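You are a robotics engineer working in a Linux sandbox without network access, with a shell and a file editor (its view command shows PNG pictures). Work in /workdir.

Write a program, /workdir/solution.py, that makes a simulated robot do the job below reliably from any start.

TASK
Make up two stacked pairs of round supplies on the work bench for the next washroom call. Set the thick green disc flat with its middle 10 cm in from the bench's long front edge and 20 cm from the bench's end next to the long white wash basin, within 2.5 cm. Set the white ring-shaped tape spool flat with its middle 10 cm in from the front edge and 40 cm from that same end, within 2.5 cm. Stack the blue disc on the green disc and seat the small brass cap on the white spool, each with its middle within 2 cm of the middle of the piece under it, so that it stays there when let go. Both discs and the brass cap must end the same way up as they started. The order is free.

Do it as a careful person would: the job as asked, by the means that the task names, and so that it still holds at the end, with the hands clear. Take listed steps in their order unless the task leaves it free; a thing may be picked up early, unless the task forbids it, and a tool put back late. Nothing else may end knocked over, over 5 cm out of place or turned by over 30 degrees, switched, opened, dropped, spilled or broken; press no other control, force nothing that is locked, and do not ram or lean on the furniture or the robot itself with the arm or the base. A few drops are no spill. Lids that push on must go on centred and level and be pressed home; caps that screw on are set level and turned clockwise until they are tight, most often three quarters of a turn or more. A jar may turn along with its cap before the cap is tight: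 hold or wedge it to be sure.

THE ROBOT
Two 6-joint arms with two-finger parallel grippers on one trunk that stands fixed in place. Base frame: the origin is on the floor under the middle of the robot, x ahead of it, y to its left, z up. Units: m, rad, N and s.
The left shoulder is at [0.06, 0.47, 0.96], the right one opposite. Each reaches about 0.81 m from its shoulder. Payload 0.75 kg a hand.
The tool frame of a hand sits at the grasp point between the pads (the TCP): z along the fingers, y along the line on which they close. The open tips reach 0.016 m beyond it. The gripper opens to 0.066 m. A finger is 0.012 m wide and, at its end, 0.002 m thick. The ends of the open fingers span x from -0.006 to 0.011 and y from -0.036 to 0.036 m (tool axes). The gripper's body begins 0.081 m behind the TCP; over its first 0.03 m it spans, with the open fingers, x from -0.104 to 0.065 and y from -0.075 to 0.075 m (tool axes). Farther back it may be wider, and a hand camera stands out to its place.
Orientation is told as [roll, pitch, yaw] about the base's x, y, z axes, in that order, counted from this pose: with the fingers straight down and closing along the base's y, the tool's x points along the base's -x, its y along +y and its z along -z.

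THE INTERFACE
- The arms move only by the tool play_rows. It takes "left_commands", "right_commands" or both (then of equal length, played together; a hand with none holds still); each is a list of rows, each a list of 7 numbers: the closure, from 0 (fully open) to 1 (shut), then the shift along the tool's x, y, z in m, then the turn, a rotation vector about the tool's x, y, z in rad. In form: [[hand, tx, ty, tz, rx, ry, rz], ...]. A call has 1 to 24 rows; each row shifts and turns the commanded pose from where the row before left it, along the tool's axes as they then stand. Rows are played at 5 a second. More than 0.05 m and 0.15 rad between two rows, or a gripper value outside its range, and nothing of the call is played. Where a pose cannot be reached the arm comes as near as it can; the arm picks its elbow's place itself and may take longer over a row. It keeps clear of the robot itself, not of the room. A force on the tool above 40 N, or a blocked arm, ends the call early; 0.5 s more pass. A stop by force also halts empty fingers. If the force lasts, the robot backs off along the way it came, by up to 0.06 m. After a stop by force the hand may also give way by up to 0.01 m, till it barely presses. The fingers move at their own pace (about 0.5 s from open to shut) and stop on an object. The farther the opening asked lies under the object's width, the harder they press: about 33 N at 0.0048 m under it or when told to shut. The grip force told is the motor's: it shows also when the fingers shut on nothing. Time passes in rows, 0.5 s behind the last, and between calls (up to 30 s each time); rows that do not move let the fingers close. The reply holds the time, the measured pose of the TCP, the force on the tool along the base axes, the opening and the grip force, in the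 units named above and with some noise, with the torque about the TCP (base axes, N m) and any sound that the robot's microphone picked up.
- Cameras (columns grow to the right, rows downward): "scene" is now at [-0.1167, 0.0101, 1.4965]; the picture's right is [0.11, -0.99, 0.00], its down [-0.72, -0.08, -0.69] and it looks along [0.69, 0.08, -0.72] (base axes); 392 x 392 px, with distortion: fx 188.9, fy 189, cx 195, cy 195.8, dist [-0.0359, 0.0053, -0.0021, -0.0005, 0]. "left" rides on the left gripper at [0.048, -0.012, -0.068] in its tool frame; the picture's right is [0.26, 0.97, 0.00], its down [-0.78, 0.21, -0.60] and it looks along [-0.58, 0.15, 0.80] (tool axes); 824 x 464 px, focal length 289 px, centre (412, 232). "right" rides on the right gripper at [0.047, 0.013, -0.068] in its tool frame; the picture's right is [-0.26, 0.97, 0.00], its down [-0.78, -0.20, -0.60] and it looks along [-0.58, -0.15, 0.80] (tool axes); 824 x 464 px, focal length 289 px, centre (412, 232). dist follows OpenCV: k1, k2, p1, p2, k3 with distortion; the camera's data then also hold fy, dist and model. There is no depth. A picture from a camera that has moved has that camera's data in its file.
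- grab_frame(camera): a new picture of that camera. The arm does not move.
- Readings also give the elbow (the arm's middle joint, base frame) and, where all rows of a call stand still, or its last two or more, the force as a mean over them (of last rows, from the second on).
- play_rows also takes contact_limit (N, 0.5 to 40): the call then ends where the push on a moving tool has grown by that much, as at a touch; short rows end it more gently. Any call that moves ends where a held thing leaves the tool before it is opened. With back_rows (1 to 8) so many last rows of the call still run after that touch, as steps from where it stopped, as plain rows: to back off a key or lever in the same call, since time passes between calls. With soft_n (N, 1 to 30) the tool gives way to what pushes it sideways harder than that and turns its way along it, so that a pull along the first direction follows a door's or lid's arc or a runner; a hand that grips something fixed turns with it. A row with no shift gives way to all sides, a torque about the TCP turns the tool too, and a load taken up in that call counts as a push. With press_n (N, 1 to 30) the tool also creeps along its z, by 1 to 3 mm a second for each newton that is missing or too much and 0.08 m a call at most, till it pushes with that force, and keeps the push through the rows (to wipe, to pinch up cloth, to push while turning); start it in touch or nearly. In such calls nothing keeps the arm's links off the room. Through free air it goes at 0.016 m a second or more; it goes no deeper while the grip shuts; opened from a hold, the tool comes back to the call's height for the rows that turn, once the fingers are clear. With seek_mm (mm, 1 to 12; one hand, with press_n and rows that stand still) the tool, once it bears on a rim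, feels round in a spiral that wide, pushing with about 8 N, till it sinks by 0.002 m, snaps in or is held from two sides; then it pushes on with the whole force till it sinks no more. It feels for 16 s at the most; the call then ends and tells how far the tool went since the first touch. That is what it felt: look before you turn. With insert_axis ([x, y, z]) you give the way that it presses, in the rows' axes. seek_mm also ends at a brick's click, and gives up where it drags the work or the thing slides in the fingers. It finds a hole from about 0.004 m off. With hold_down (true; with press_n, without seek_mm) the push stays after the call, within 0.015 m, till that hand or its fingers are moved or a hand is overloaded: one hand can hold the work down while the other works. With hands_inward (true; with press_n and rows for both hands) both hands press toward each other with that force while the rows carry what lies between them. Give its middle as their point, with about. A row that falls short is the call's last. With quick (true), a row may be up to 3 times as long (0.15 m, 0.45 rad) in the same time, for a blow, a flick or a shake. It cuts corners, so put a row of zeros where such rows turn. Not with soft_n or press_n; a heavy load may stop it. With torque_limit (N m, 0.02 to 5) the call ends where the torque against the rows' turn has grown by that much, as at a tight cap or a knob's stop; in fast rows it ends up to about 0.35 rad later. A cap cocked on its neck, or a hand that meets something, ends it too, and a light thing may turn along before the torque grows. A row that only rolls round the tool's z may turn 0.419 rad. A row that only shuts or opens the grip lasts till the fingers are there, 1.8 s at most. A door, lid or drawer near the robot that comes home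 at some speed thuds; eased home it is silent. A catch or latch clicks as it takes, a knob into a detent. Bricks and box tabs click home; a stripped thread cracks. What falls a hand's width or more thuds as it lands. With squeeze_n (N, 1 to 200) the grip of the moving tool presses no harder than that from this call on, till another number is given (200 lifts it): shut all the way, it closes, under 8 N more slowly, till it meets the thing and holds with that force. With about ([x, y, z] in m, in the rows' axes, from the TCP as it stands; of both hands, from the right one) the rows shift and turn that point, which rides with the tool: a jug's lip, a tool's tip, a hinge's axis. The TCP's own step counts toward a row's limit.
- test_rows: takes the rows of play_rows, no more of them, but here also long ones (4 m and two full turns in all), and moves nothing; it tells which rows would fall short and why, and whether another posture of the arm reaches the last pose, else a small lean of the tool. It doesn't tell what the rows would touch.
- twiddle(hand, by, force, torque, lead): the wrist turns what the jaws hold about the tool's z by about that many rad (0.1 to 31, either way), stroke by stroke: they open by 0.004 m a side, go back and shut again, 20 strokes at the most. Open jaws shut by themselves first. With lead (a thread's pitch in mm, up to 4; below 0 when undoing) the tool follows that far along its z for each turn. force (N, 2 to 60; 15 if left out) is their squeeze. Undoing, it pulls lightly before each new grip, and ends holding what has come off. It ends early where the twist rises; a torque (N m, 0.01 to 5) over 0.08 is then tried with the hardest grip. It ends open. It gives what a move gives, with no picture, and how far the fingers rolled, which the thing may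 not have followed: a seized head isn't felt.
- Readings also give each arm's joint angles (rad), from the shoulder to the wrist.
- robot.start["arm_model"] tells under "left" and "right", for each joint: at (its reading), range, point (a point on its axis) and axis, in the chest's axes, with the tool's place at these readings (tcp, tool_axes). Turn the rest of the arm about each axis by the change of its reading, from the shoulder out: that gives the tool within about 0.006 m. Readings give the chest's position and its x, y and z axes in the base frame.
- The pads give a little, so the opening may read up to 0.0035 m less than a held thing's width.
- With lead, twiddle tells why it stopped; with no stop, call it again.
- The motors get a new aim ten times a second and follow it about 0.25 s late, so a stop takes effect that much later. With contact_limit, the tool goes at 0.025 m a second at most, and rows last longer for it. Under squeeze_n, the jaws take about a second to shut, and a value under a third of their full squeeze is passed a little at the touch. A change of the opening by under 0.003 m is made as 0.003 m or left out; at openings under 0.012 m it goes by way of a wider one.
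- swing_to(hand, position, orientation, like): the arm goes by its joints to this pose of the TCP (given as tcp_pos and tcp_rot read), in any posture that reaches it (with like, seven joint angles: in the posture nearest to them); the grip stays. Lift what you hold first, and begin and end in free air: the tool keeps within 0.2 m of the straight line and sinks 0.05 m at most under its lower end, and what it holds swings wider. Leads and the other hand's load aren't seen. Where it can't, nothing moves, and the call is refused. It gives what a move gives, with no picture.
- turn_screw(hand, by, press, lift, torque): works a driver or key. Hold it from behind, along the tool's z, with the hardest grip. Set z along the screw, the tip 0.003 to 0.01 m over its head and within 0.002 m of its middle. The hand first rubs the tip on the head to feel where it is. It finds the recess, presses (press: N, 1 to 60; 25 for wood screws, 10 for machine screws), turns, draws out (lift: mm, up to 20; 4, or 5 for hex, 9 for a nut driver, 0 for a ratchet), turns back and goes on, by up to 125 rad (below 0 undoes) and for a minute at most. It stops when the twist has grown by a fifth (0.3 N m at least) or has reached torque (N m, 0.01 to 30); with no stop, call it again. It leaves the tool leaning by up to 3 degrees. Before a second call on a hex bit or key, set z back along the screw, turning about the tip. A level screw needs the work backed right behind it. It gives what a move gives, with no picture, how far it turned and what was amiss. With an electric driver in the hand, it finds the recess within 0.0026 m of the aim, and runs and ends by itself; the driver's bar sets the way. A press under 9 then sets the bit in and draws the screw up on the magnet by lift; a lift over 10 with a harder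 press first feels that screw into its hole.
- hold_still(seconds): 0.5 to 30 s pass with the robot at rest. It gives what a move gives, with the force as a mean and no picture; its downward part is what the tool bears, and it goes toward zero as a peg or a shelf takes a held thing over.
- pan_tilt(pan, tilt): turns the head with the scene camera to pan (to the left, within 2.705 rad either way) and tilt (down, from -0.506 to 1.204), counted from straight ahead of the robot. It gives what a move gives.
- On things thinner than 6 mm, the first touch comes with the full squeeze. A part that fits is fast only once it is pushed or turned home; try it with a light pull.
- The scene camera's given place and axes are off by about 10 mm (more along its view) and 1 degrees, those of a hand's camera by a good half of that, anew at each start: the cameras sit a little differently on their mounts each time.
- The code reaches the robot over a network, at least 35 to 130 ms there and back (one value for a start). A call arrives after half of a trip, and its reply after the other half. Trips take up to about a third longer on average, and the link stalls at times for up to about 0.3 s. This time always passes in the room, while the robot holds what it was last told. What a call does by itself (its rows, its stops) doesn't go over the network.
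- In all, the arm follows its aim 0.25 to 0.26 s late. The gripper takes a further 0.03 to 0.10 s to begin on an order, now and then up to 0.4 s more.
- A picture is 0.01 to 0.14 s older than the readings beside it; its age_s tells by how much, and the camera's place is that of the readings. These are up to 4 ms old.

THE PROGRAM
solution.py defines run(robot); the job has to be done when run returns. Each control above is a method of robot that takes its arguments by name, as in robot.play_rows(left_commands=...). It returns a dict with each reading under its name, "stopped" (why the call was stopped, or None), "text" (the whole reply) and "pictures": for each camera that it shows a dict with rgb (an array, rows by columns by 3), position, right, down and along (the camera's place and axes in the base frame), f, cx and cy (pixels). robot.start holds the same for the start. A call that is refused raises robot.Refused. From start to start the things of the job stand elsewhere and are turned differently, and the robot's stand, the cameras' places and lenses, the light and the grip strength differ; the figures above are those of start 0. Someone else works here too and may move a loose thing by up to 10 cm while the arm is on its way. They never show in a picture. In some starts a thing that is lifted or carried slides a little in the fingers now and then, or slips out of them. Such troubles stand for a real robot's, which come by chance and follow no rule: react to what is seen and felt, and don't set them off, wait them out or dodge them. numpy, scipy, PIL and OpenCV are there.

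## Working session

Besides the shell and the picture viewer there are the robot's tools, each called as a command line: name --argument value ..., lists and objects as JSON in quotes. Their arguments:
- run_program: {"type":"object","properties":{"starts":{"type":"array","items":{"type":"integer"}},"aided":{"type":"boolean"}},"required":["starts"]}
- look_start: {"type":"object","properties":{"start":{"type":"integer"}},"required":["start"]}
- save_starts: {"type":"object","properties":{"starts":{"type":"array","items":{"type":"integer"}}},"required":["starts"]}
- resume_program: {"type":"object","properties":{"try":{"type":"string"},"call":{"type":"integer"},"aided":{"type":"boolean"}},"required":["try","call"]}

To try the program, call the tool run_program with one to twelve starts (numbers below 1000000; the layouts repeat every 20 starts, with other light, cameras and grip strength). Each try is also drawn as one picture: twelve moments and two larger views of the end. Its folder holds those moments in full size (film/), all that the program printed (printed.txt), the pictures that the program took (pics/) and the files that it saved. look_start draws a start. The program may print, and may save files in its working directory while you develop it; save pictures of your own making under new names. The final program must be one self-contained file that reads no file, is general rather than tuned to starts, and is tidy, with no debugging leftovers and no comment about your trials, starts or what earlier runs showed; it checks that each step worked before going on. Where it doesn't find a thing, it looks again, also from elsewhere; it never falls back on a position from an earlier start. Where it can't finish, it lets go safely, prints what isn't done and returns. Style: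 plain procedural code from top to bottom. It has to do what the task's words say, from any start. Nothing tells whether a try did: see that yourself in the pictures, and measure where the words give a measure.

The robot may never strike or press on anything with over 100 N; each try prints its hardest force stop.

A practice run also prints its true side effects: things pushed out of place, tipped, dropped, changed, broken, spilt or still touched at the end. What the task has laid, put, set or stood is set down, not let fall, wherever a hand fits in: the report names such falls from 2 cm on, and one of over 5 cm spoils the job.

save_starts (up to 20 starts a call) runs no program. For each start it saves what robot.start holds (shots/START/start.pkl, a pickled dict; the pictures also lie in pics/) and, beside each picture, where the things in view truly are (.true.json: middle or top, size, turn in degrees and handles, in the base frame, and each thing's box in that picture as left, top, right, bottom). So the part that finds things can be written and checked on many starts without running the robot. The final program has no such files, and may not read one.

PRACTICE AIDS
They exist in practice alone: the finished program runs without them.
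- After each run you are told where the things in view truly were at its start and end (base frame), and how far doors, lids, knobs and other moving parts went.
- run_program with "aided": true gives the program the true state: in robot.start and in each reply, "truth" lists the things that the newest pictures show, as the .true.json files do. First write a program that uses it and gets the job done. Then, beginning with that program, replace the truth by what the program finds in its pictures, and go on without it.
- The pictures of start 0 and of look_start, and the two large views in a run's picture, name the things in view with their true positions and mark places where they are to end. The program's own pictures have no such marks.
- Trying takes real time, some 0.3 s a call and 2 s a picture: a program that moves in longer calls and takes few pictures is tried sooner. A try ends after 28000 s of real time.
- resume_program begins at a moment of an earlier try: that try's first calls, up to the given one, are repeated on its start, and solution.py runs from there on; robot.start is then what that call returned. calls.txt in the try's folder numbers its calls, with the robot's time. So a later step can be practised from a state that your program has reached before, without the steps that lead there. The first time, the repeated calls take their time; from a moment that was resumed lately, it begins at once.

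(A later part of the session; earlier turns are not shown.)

View /workdir/pics/a.png

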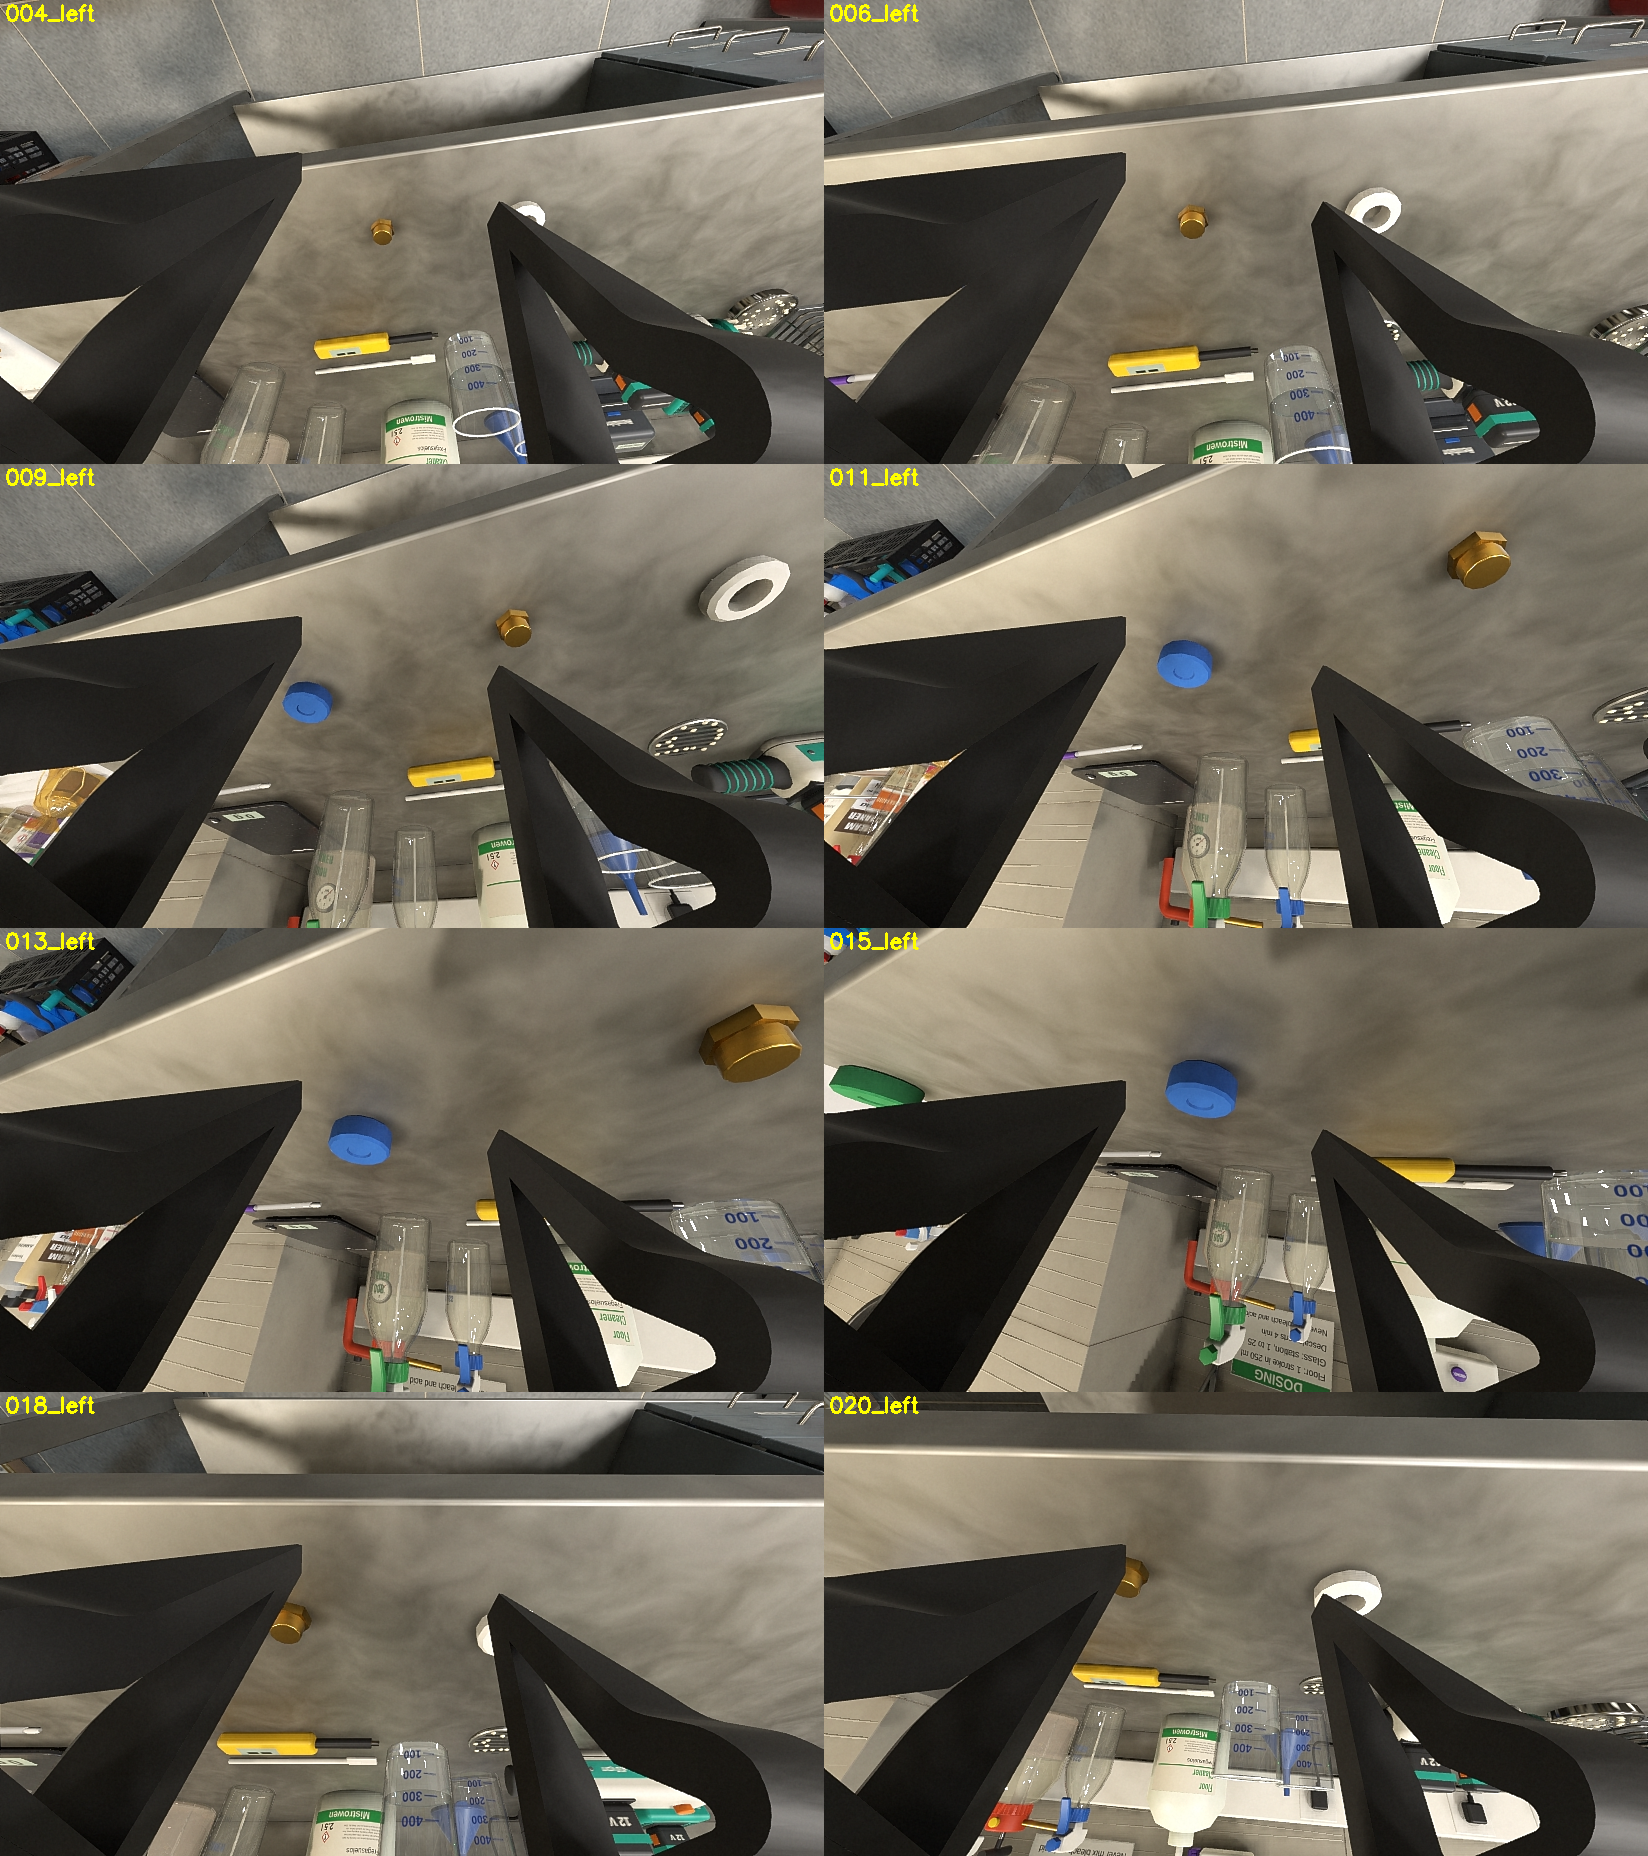

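View /workdir/pics/b.png

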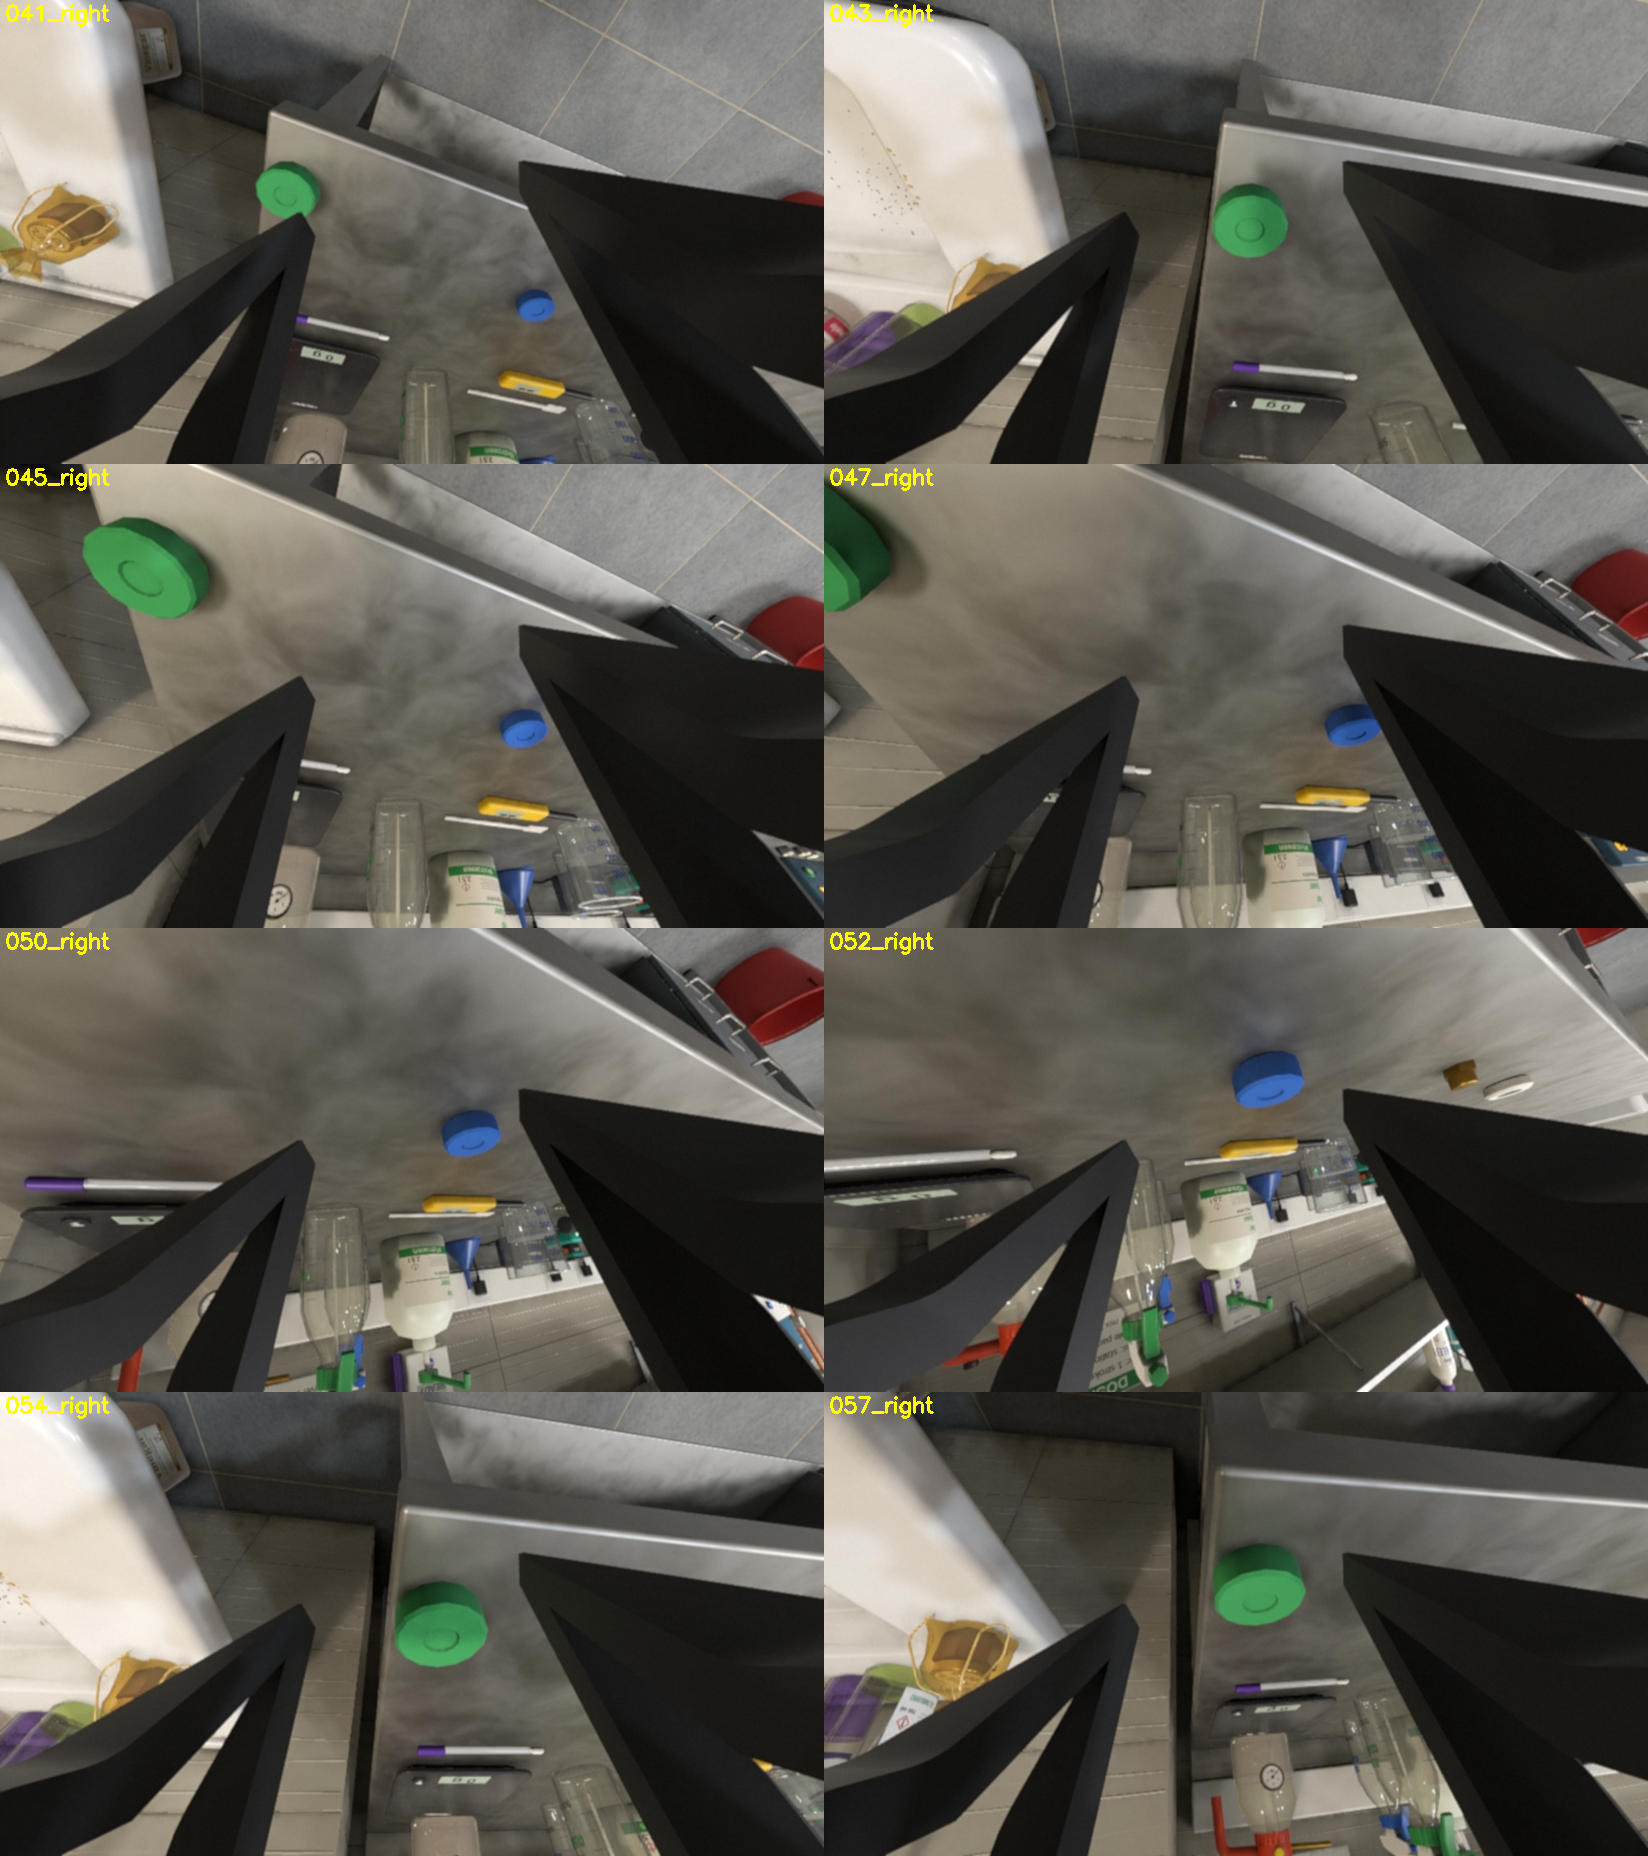

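View /workdir/pics/c.png

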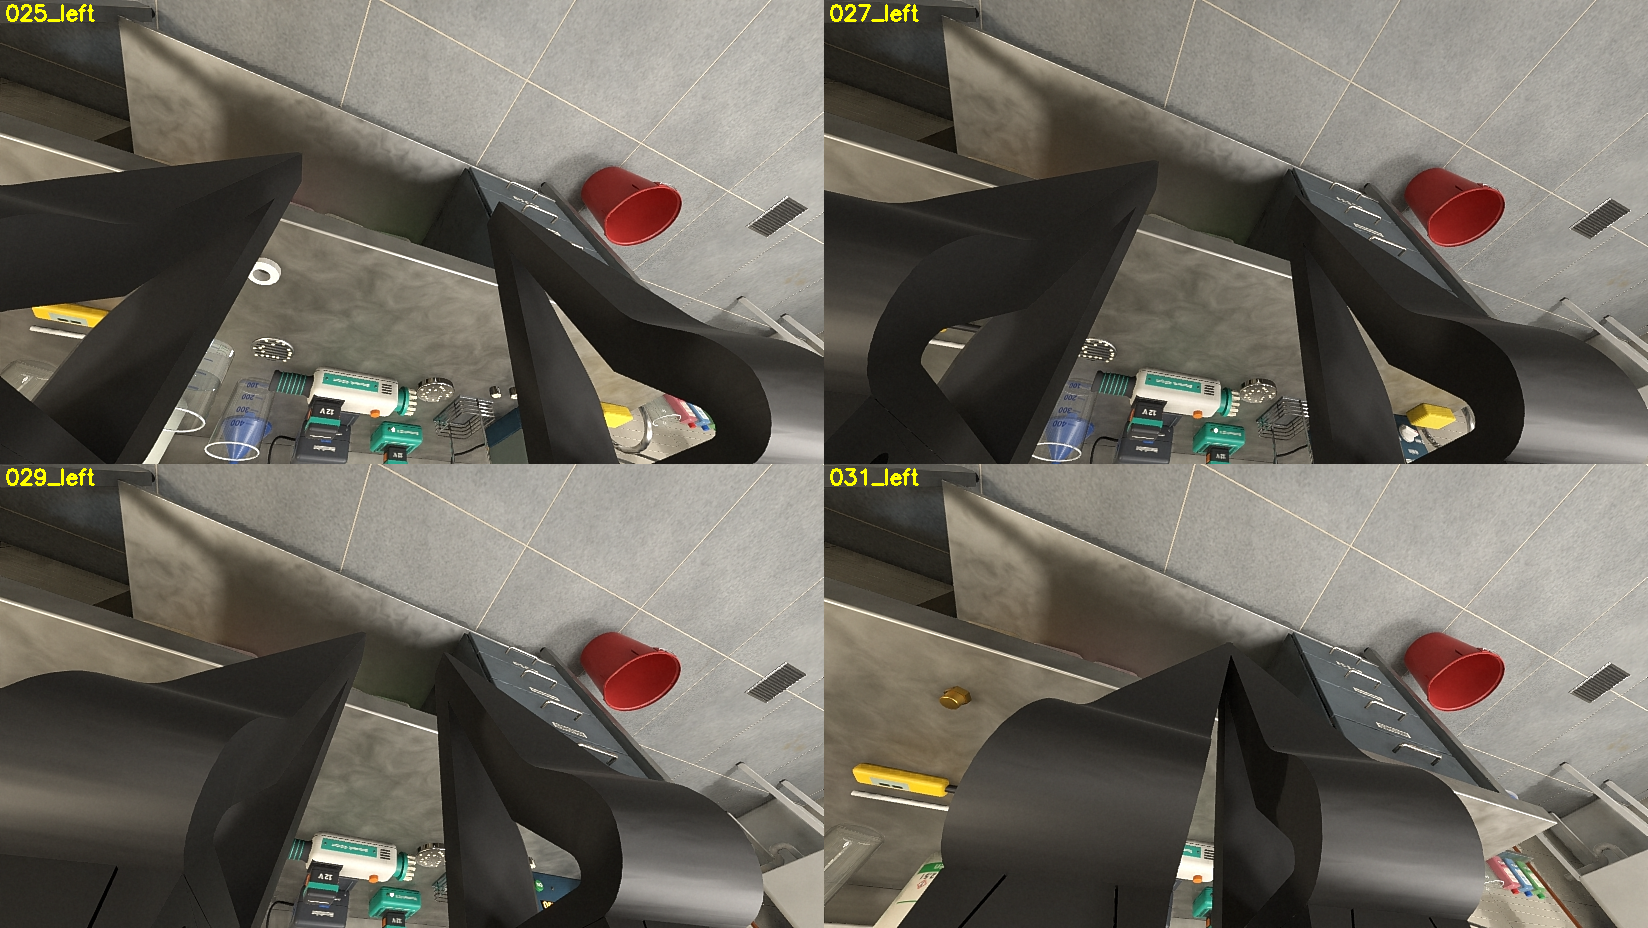

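```bash
cd /workdir; cat > dev/an1.py <<'EOF'
import pickle,numpy as np,cv2,sys
from scipy.spatial.transform import Rotation as Rot
start,LOG=pickle.load(open(sys.argv[1]+'/log.pkl','rb'))
print(LOG[0]['r'].keys()); print(LOG[1]['r'].keys()); print(LOG[1]['r']['truth'])
def proj(p,X):
    d=np.atleast_2d(X)-p['position']
    z=d@p['along']
    return np.c_[p['cx']+p['f']*(d@p['right'])/z,p['cy']+p['f']*(d@p['down'])/z],z
ims=[]
for L in LOG:
    r=L['r']
    for c,p in r.get('pictures',{}).items():
        if c=='scene': continue
        im=p['rgb'][:,:,::-1].copy()
        a=np.linspace(0,6.284,50)
        for t in start['truth'] if isinstance(start['truth'],list) else start['truth']['things']:
            if 'centre' not in t: continue
            for z in t['foot_top_z']:
                X=np.c_[t['centre'][0]+t['size'][0]/2*np.cos(a),t['centre'][1]+t['size'][0]/2*np.sin(a),a*0+z]
                uv,d=proj(p,X)
                if d.min()>0.02: cv2.polylines(im,[(uv*16).astype(np.int32)],True,(0,0,255),1,cv2.LINE_AA,4)
        for X in (np.c_[np.full(200,.5),np.linspace(-.26,1,200),np.full(200,.86)],np.c_[np.linspace(.5,1.2,200),np.full(200,-.26),np.full(200,.86)]):
            uv,d=proj(p,X); uv=uv[d>.02]
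            if len(uv)>1: cv2.polylines(im,[(uv*16).astype(np.int32)],False,(0,0,255),1,cv2.LINE_AA,4)
        ims.append(im)
sel=[1,3,5,6,7,8,17,18,20,21,22,23]
ims=[ims[i] for i in sel]
cv2.imwrite('pics/a.png',cv2.resize(np.vstack([np.hstack(ims[i:i+3]) for i in range(0,12,3)]),None,fx=.75,fy=.75,interpolation=cv2.INTER_AREA))
EOF
python3 dev/an1.py runs/003_start0
```

```text
dict_keys(['stopped', 'text', 'clock', 'left_tcp_pos', 'left_tcp_rot', 'left_wrist_force', 'left_wrist_torque', 'left_opening', 'left_grasp_force', 'left_joint angles', 'left_elbow', 'right_tcp_pos', 'right_tcp_rot', 'right_wrist_force', 'right_wrist_torque', 'right_opening', 'right_grasp_force', 'right_joint angles', 'right_elbow', "left joints allow a turn about the tool's z of", 'chest position', 'chest axes', 'head pan, tilt', 'truth', 'pictures'])
dict_keys(['stopped', 'text', 'taken', 'truth', 'pictures'])
[{'name': 'rim block', 'centre': [0.563, -0.231, 0.871], 'size': [0.052, 0.052, 0.022], 'yaw': 148.0, 'tilt': 0, 'foot_top_z': [0.86, 0.882]}, {'name': 'thread tape spool', 'centre': [0.592, 0.421, 0.867], 'size': [0.044, 0.044, 0.015], 'yaw': -105.0, 'tilt': 0, 'foot_top_z': [0.86, 0.875]}, {'name': 'cistern tablet', 'centre': [0.615, 0.074, 0.869], 'size': [0.044, 0.044, 0.018], 'yaw': 67.0, 'tilt': 0, 'foot_top_z': [0.86, 0.878]}, {'name': 'brass stop end', 'centre': [0.582, 0.268, 0.869], 'size': [0.023, 0.026, 0.019], 'yaw': 98.0, 'tilt': 0, 'foot_top_z': [0.86, 0.879]}]
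```

View /workdir/pics/a.png

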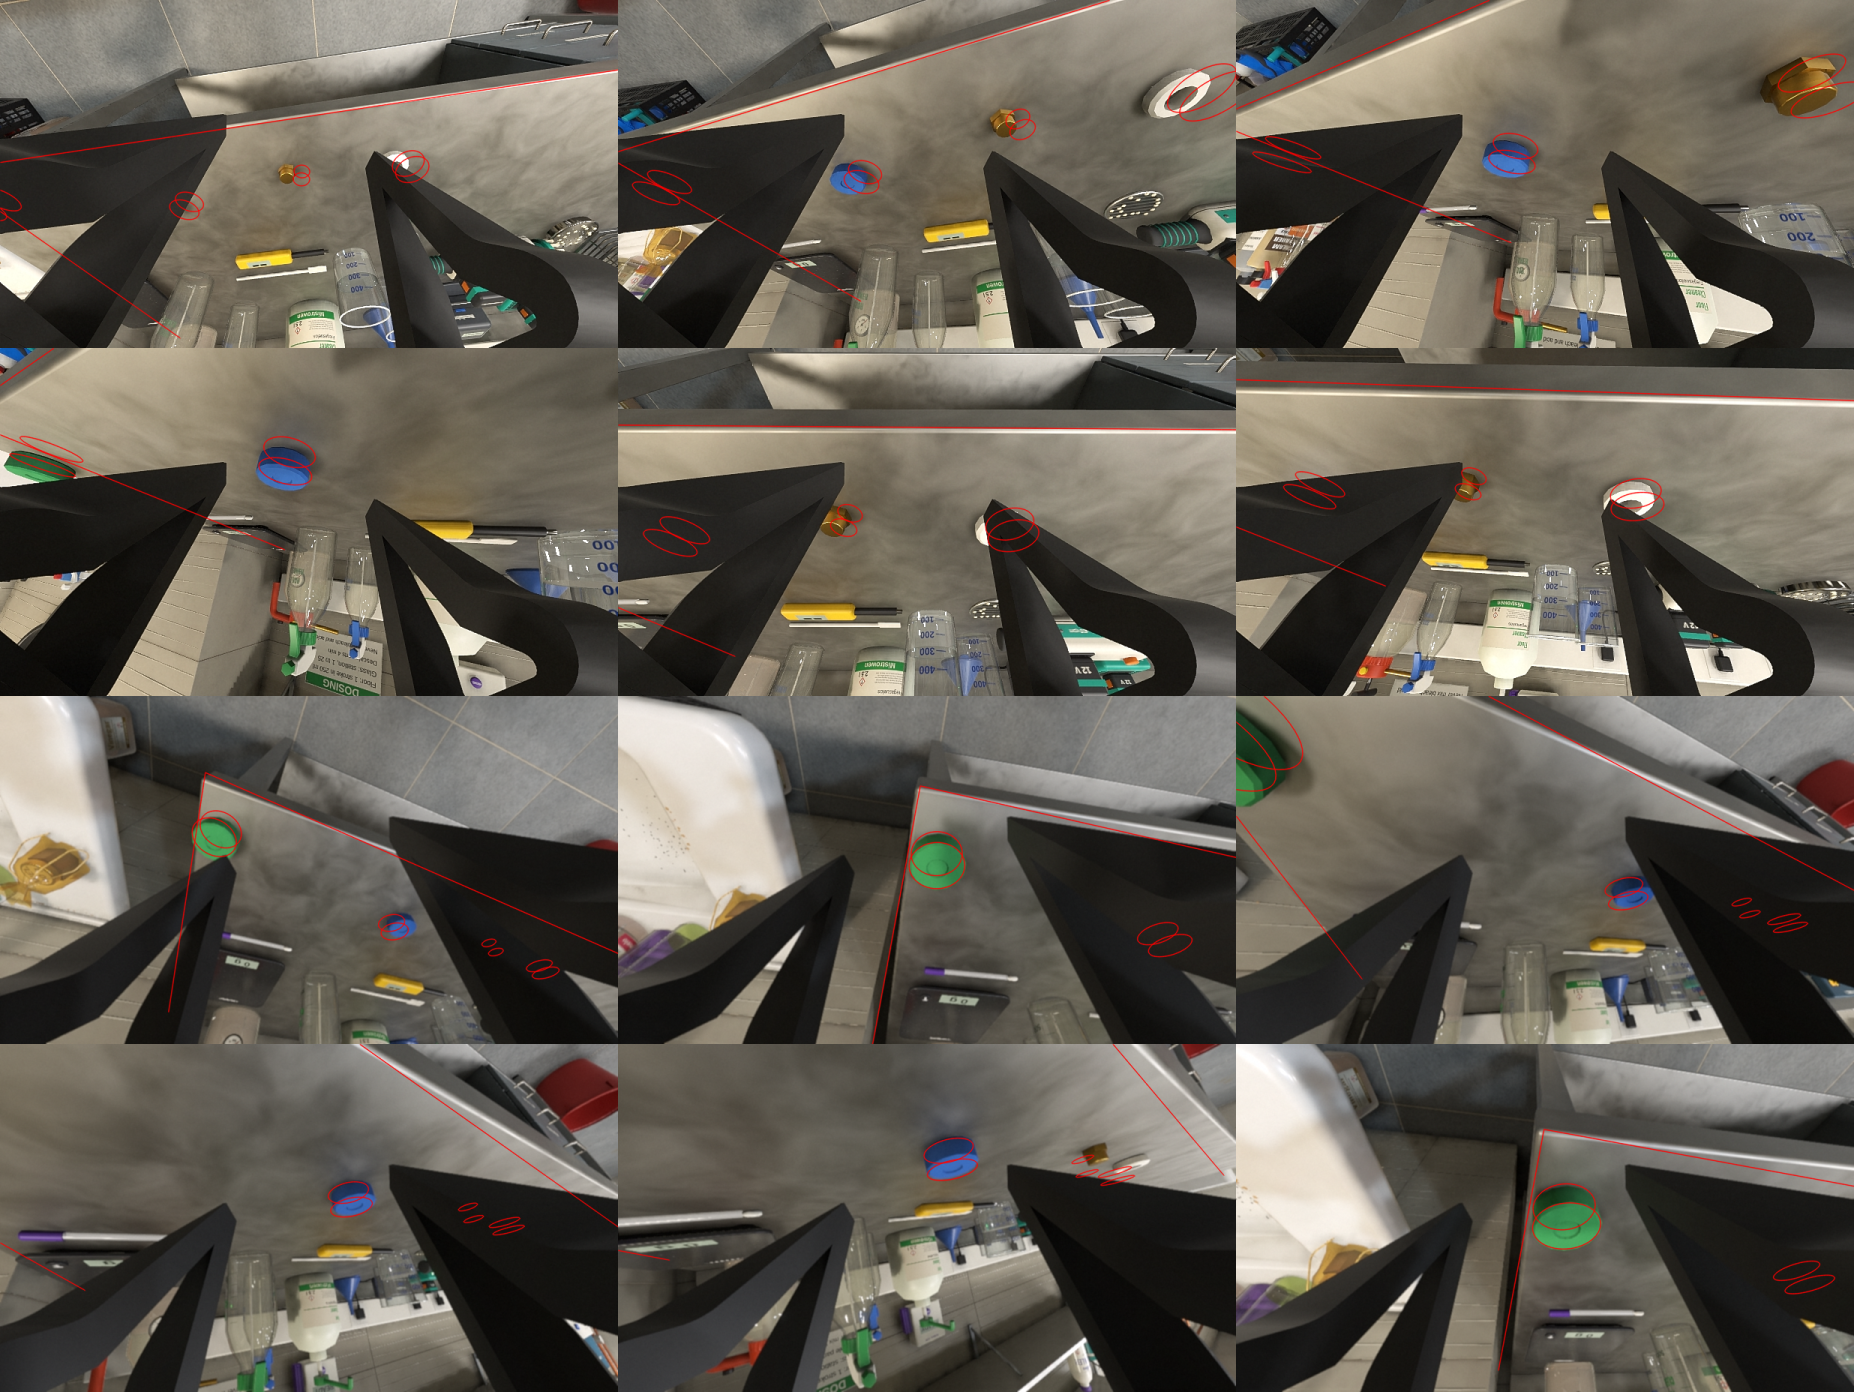

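```bash
cd /workdir; cat > dev/kin.py <<'EOF'
import numpy as np
from scipy.spatial.transform import Rotation as Rot
R0=np.diag([-1.,1,-1])
def rot(rpy): return Rot.from_euler('xyz',rpy).as_matrix()@R0
def pose(r,h): return np.array(r[h+'_tcp_pos']),rot(r[h+'_tcp_rot'])
J=[0,1,3,4,5,6]
def fk(m,q,jac=False):
    R=np.eye(3);t=np.zeros(3);ax=[];pt=[]
    for k,j in enumerate(J):
        a=np.array(m['axis'][j]);a=a/np.linalg.norm(a);c=np.array(m['point'][j])
        ax.append(R@a);pt.append(R@c+t)
        Rj=Rot.from_rotvec(a*(q[k]-m['at'][j])).as_matrix()
        t=t+R@(c-Rj@c);R=R@Rj
    p=R@m['tcp']+t
    Rt=R@Rot.from_matrix(np.array(m['tool_axes']).T).as_matrix()
    if jac:
        Jm=np.array([np.r_[np.cross(a,p-c),a] for a,c in zip(ax,pt)]).T
        return p+[0,0,.96],Rt,Jm
    return p+[0,0,.96],Rt
def ik(m,p,R,q):
    q=np.array(q,float)
    for i in range(50):
        p0,R1,Jm=fk(m,q,True)
        e=np.r_[p-p0,Rot.from_matrix(R@R1.T).as_rotvec()]
        q+=np.clip(np.linalg.solve(Jm.T@Jm+1e-6*np.eye(6),Jm.T@e),-.2,.2)
        if np.abs(e).max()<1e-6:break
    return q
EOF
cat > dev/an2.py <<'EOF'
import pickle,sys; sys.path.insert(0,'dev')
from kin import *
np.set_printoptions(precision=1,suppress=True,linewidth=200)
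start,LOG=pickle.load(open(sys.argv[1]+'/log.pkl','rb'))
last={h:np.array(start[h+'_joint angles'])[J] for h in('left','right')}
for L in LOG:
    r=L['r'];h=L['hand']
    if 'clock' not in r: continue
    m=start['arm_model'][h]
    q=np.array(r[h+'_joint angles'])[J]
    p,R,Jm=fk(m,q,True);pm,Rm=pose(r,h)
    qc=ik(m,*L['cmd'],q); qm=ik(m,pm,Rm,q)
    tau=Jm.T@np.r_[r[h+'_wrist_force'],r[h+'_wrist_torque']]
    print(h[0],'fkerr',(p-pm)*1e3,'dq',(q-last[h])*1e3,'q-qc',(qm-qc)*1e3,'tau',np.round(tau,2).tolist())
    last[h]=q
EOF
python3 dev/an2.py runs/003_start0
python3 - <<'EOF'
import cv2,numpy as np
P='/workdir/runs/003_start0/pics/'
def c(f,x,y,s=70): return cv2.resize(cv2.imread(P+f+'.png')[max(0,y-s):max(0,y-s)+2*s,x-s:x+s],(560,560),interpolation=cv2.INTER_CUBIC)
cv2.imwrite('/workdir/pics/a.png',np.vstack([np.hstack([c('009_left',745,125),c('020_left',525,200,50),c('013_left',750,115)]),np.hstack([c('009_left',515,165,35),c('015_left',378,160,50),c('057_right',435,190,60)]),np.hstack([c('009_left',290,170,35),c('009_left',505,220,35),c('052_right',660,155,55)])]))
EOF
```

```text
l fkerr [ 0.3  0.3 -0.2] dq [-218.   95.   17.    1. -124. -843.] q-qc [ 3.1 -7.8 -0.   3.1  9.8  7.3] tau [0.49, 1.17, 4.07, 0.29, 2.63, 0.04]
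l fkerr [ 0.   0.2 -0.1] dq [-225.  178.  -63.    2. -111.  -14.] q-qc [-0.6 -5.7  4.8  5.   5.  -6.4] tau [0.16, 1.77, 5.6, 0.1, 3.63, -0.04]
l fkerr [0.2 0.1 0.3] dq [-38. 178. -99.   0. -74.   2.] q-qc [ 3.5 -1.6  0.9  5.  10.7 -4.9] tau [0.52, 1.89, 5.93, 0.23, 4.19, -0.03]
l fkerr [ 0.   0.2 -0.1] dq [ 171.   36.  -45.    4. -169.    2.] q-qc [-7.3 -3.8  5.3  9.3  5.  -2.7] tau [-0.13, 2.43, 6.53, -0.04, 4.59, -0.01]
l fkerr [0.3 0.1 0.3] dq [  59.   51.   31.   -4. -269.    1.] q-qc [-5.6 -6.  -6.4  5.5  7.5 -2.3] tau [-0.33, -3.39, -3.41, -0.14, -1.25, -0.01]
l fkerr [-0.1  0.5 -0.4] dq [  -5.   -9.  190.    4. -310.   -3.] q-qc [ -0.3  42.2 -30.6   9.5  27.   -6.3] tau [0.59, -0.81, -6.25, 0.09, -4.01, -0.04]
l fkerr [-0.7 -0.4 -0.2] dq [   2.   -3.   74.    7. -267.  -11.] q-qc [ -9.    8.3  -9.8  17.   17.7 -16.6] tau [0.11, -1.23, -3.71, 0.09, -1.86, 0.07]
l fkerr [-0.2 -0.1 -0.2] dq [-330. -199.  127.   -6.  595.   11.] q-qc [  1.4  24.7   3.2  12.1 -12.4  -4.6] tau [0.09, -0.23, -5.14, 0.17, -3.76, 0.03]
l fkerr [-0.2 -0.4  0.1] dq [  -4. -140.  239.    6. -353.   -4.] q-qc [ -2.5  23.6  -5.8  16.3   6.6 -10.1] tau [0.72, -0.16, -4.85, 0.17, -2.72, -0.03]
l fkerr [0.2 0.1 0.2] dq [  334.   442. -1068.   -13.  1206.    11.] q-qc [ -5.9 -19.   30.3   2.3 -16.8   1.6] tau [-0.04, 2.63, 5.8, -0.07, 4.41, 0.06]
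l fkerr [ 0.1 -0.1 -0. ] dq [-733. -946. 1063.   11. -281.  -16.] q-qc [-10.4  10.5   4.9  14.  -10.2 -13.1] tau [0.01, -0.18, -4.17, -0.0, -2.74, 0.04]
l fkerr [ 0.1  0.2 -0. ] dq [-7. -2.  3.  2.  0. -2.] q-qc [-15.4   8.4   8.   15.  -10.2 -13.9] tau [-0.02, -0.13, -3.51, -0.01, -2.31, 0.02]
l fkerr [0.3 0.2 0.1] dq [0. 0. 0. 0. 0. 0.] q-qc [-16.3   8.4   8.3  16.   -9.5 -14.7] tau [-0.1, 0.24, -3.12, -0.03, -2.43, 0.0]
l fkerr [0.1 0.1 0.2] dq [0. 0. 0. 0. 2. 0.] q-qc [-16.4   7.7   9.2  16.   -9.7 -14.8] tau [-0.01, 0.02, -2.86, -0.01, -2.13, 0.04]
l fkerr [ 0.1 -0.1 -0.3] dq [0. 0. 2. 0. 0. 0.] q-qc [-17.3   8.1   9.3  15.9  -8.1 -15.8] tau [-0.07, -0.06, -2.85, -0.07, -2.03, -0.0]
r fkerr [-0.2  0.   0.1] dq [ 819. -241.  -58.  -12.  260.  578.] q-qc [  4.  -12.4  18.6 -12.2 -10.2   1.8] tau [-0.26, 1.04, 4.79, -0.17, 2.04, -0.03]
r fkerr [ 0.3 -0.1 -0.3] dq [ 441.  466. -495.   -7.   43.   14.] q-qc [ 11.5 -20.6  48.7 -19.3 -17.8  13.6] tau [0.21, 2.41, 6.24, 0.23, 3.68, 0.03]
r fkerr [ 0.1 -0.1 -0.2] dq [  11.  300. -313.    0.   19.   -5.] q-qc [  6.3  -4.3  22.4 -19.3   0.1   7.9] tau [-0.22, 4.41, 7.48, -0.05, 5.14, 0.03]
r fkerr [ 0.1 -0.1  0.2] dq [-220.  -56.  309.    0. -235.   -2.] q-qc [  9.4  29.7  12.9 -18.7  -7.4   7.1] tau [0.42, -1.68, -6.77, 0.18, -4.86, 0.06]
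r fkerr [-0.   0.3  0.5] dq [ 234.  225. -426.    0.   10.    0.] q-qc [  7.1   6.    9.4 -18.3   6.3   8. ] tau [-0.39, 4.77, 7.92, -0.03, 6.41, 0.05]
r fkerr [ 0.3 -0.4  0.6] dq [   0.  -14.  213.   -2. -338.   -2.] q-qc [  4.1  46.4  -6.4 -19.6  16.1   4.7] tau [-0.0, -1.96, -7.48, 0.03, -6.27, 0.04]
r fkerr [-0.   0.2 -0.5] dq [  45.   13.   30.    4. -252.   -5.] q-qc [ -0.6   3.4   5.8 -17.5   9.3  -0.1] tau [0.11, -1.41, 0.63, -0.0, 1.36, 0.0]
r fkerr [ 0.4 -0.4 -0.8] dq [  11.    0.  145.   -4. -408.    7.] q-qc [ -1.4   5.7   5.3 -17.1   6.4   4.4] tau [0.35, -3.71, -4.08, -0.02, -1.81, -0.04]
r fkerr [ 0.4 -0.4  0.5] dq [-313. -334.  382.    5.  567.    2.] q-qc [  5.6  42.1 -15.9 -15.6  -1.6   8.3] tau [0.11, 0.18, -4.26, 0.01, -3.57, -0.01]
r fkerr [0.5 0.2 0. ] dq [   0. -148.  272.  -12. -373.   10.] q-qc [  4.7  33.9 -10.1 -28.   12.7  19.1] tau [-0.27, -0.42, -5.42, -0.06, -3.13, 0.03]
r fkerr [-0.3 -0.  -0.5] dq [  386.   602. -1432.     5.  1415.   -16.] q-qc [  7.6  24.7   7.2 -22.1   5.6   3.2] tau [-0.27, 0.67, 1.71, -0.15, 2.36, 0.11]
r fkerr [ 0.2 -0.3 -0. ] dq [ -541. -1187.  1436.     7.  -433.     2.] q-qc [ 12.5  11.2  -6.4 -16.3  -4.6   5.3] tau [0.25, -0.64, -4.39, 0.12, -2.66, 0.07]
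```

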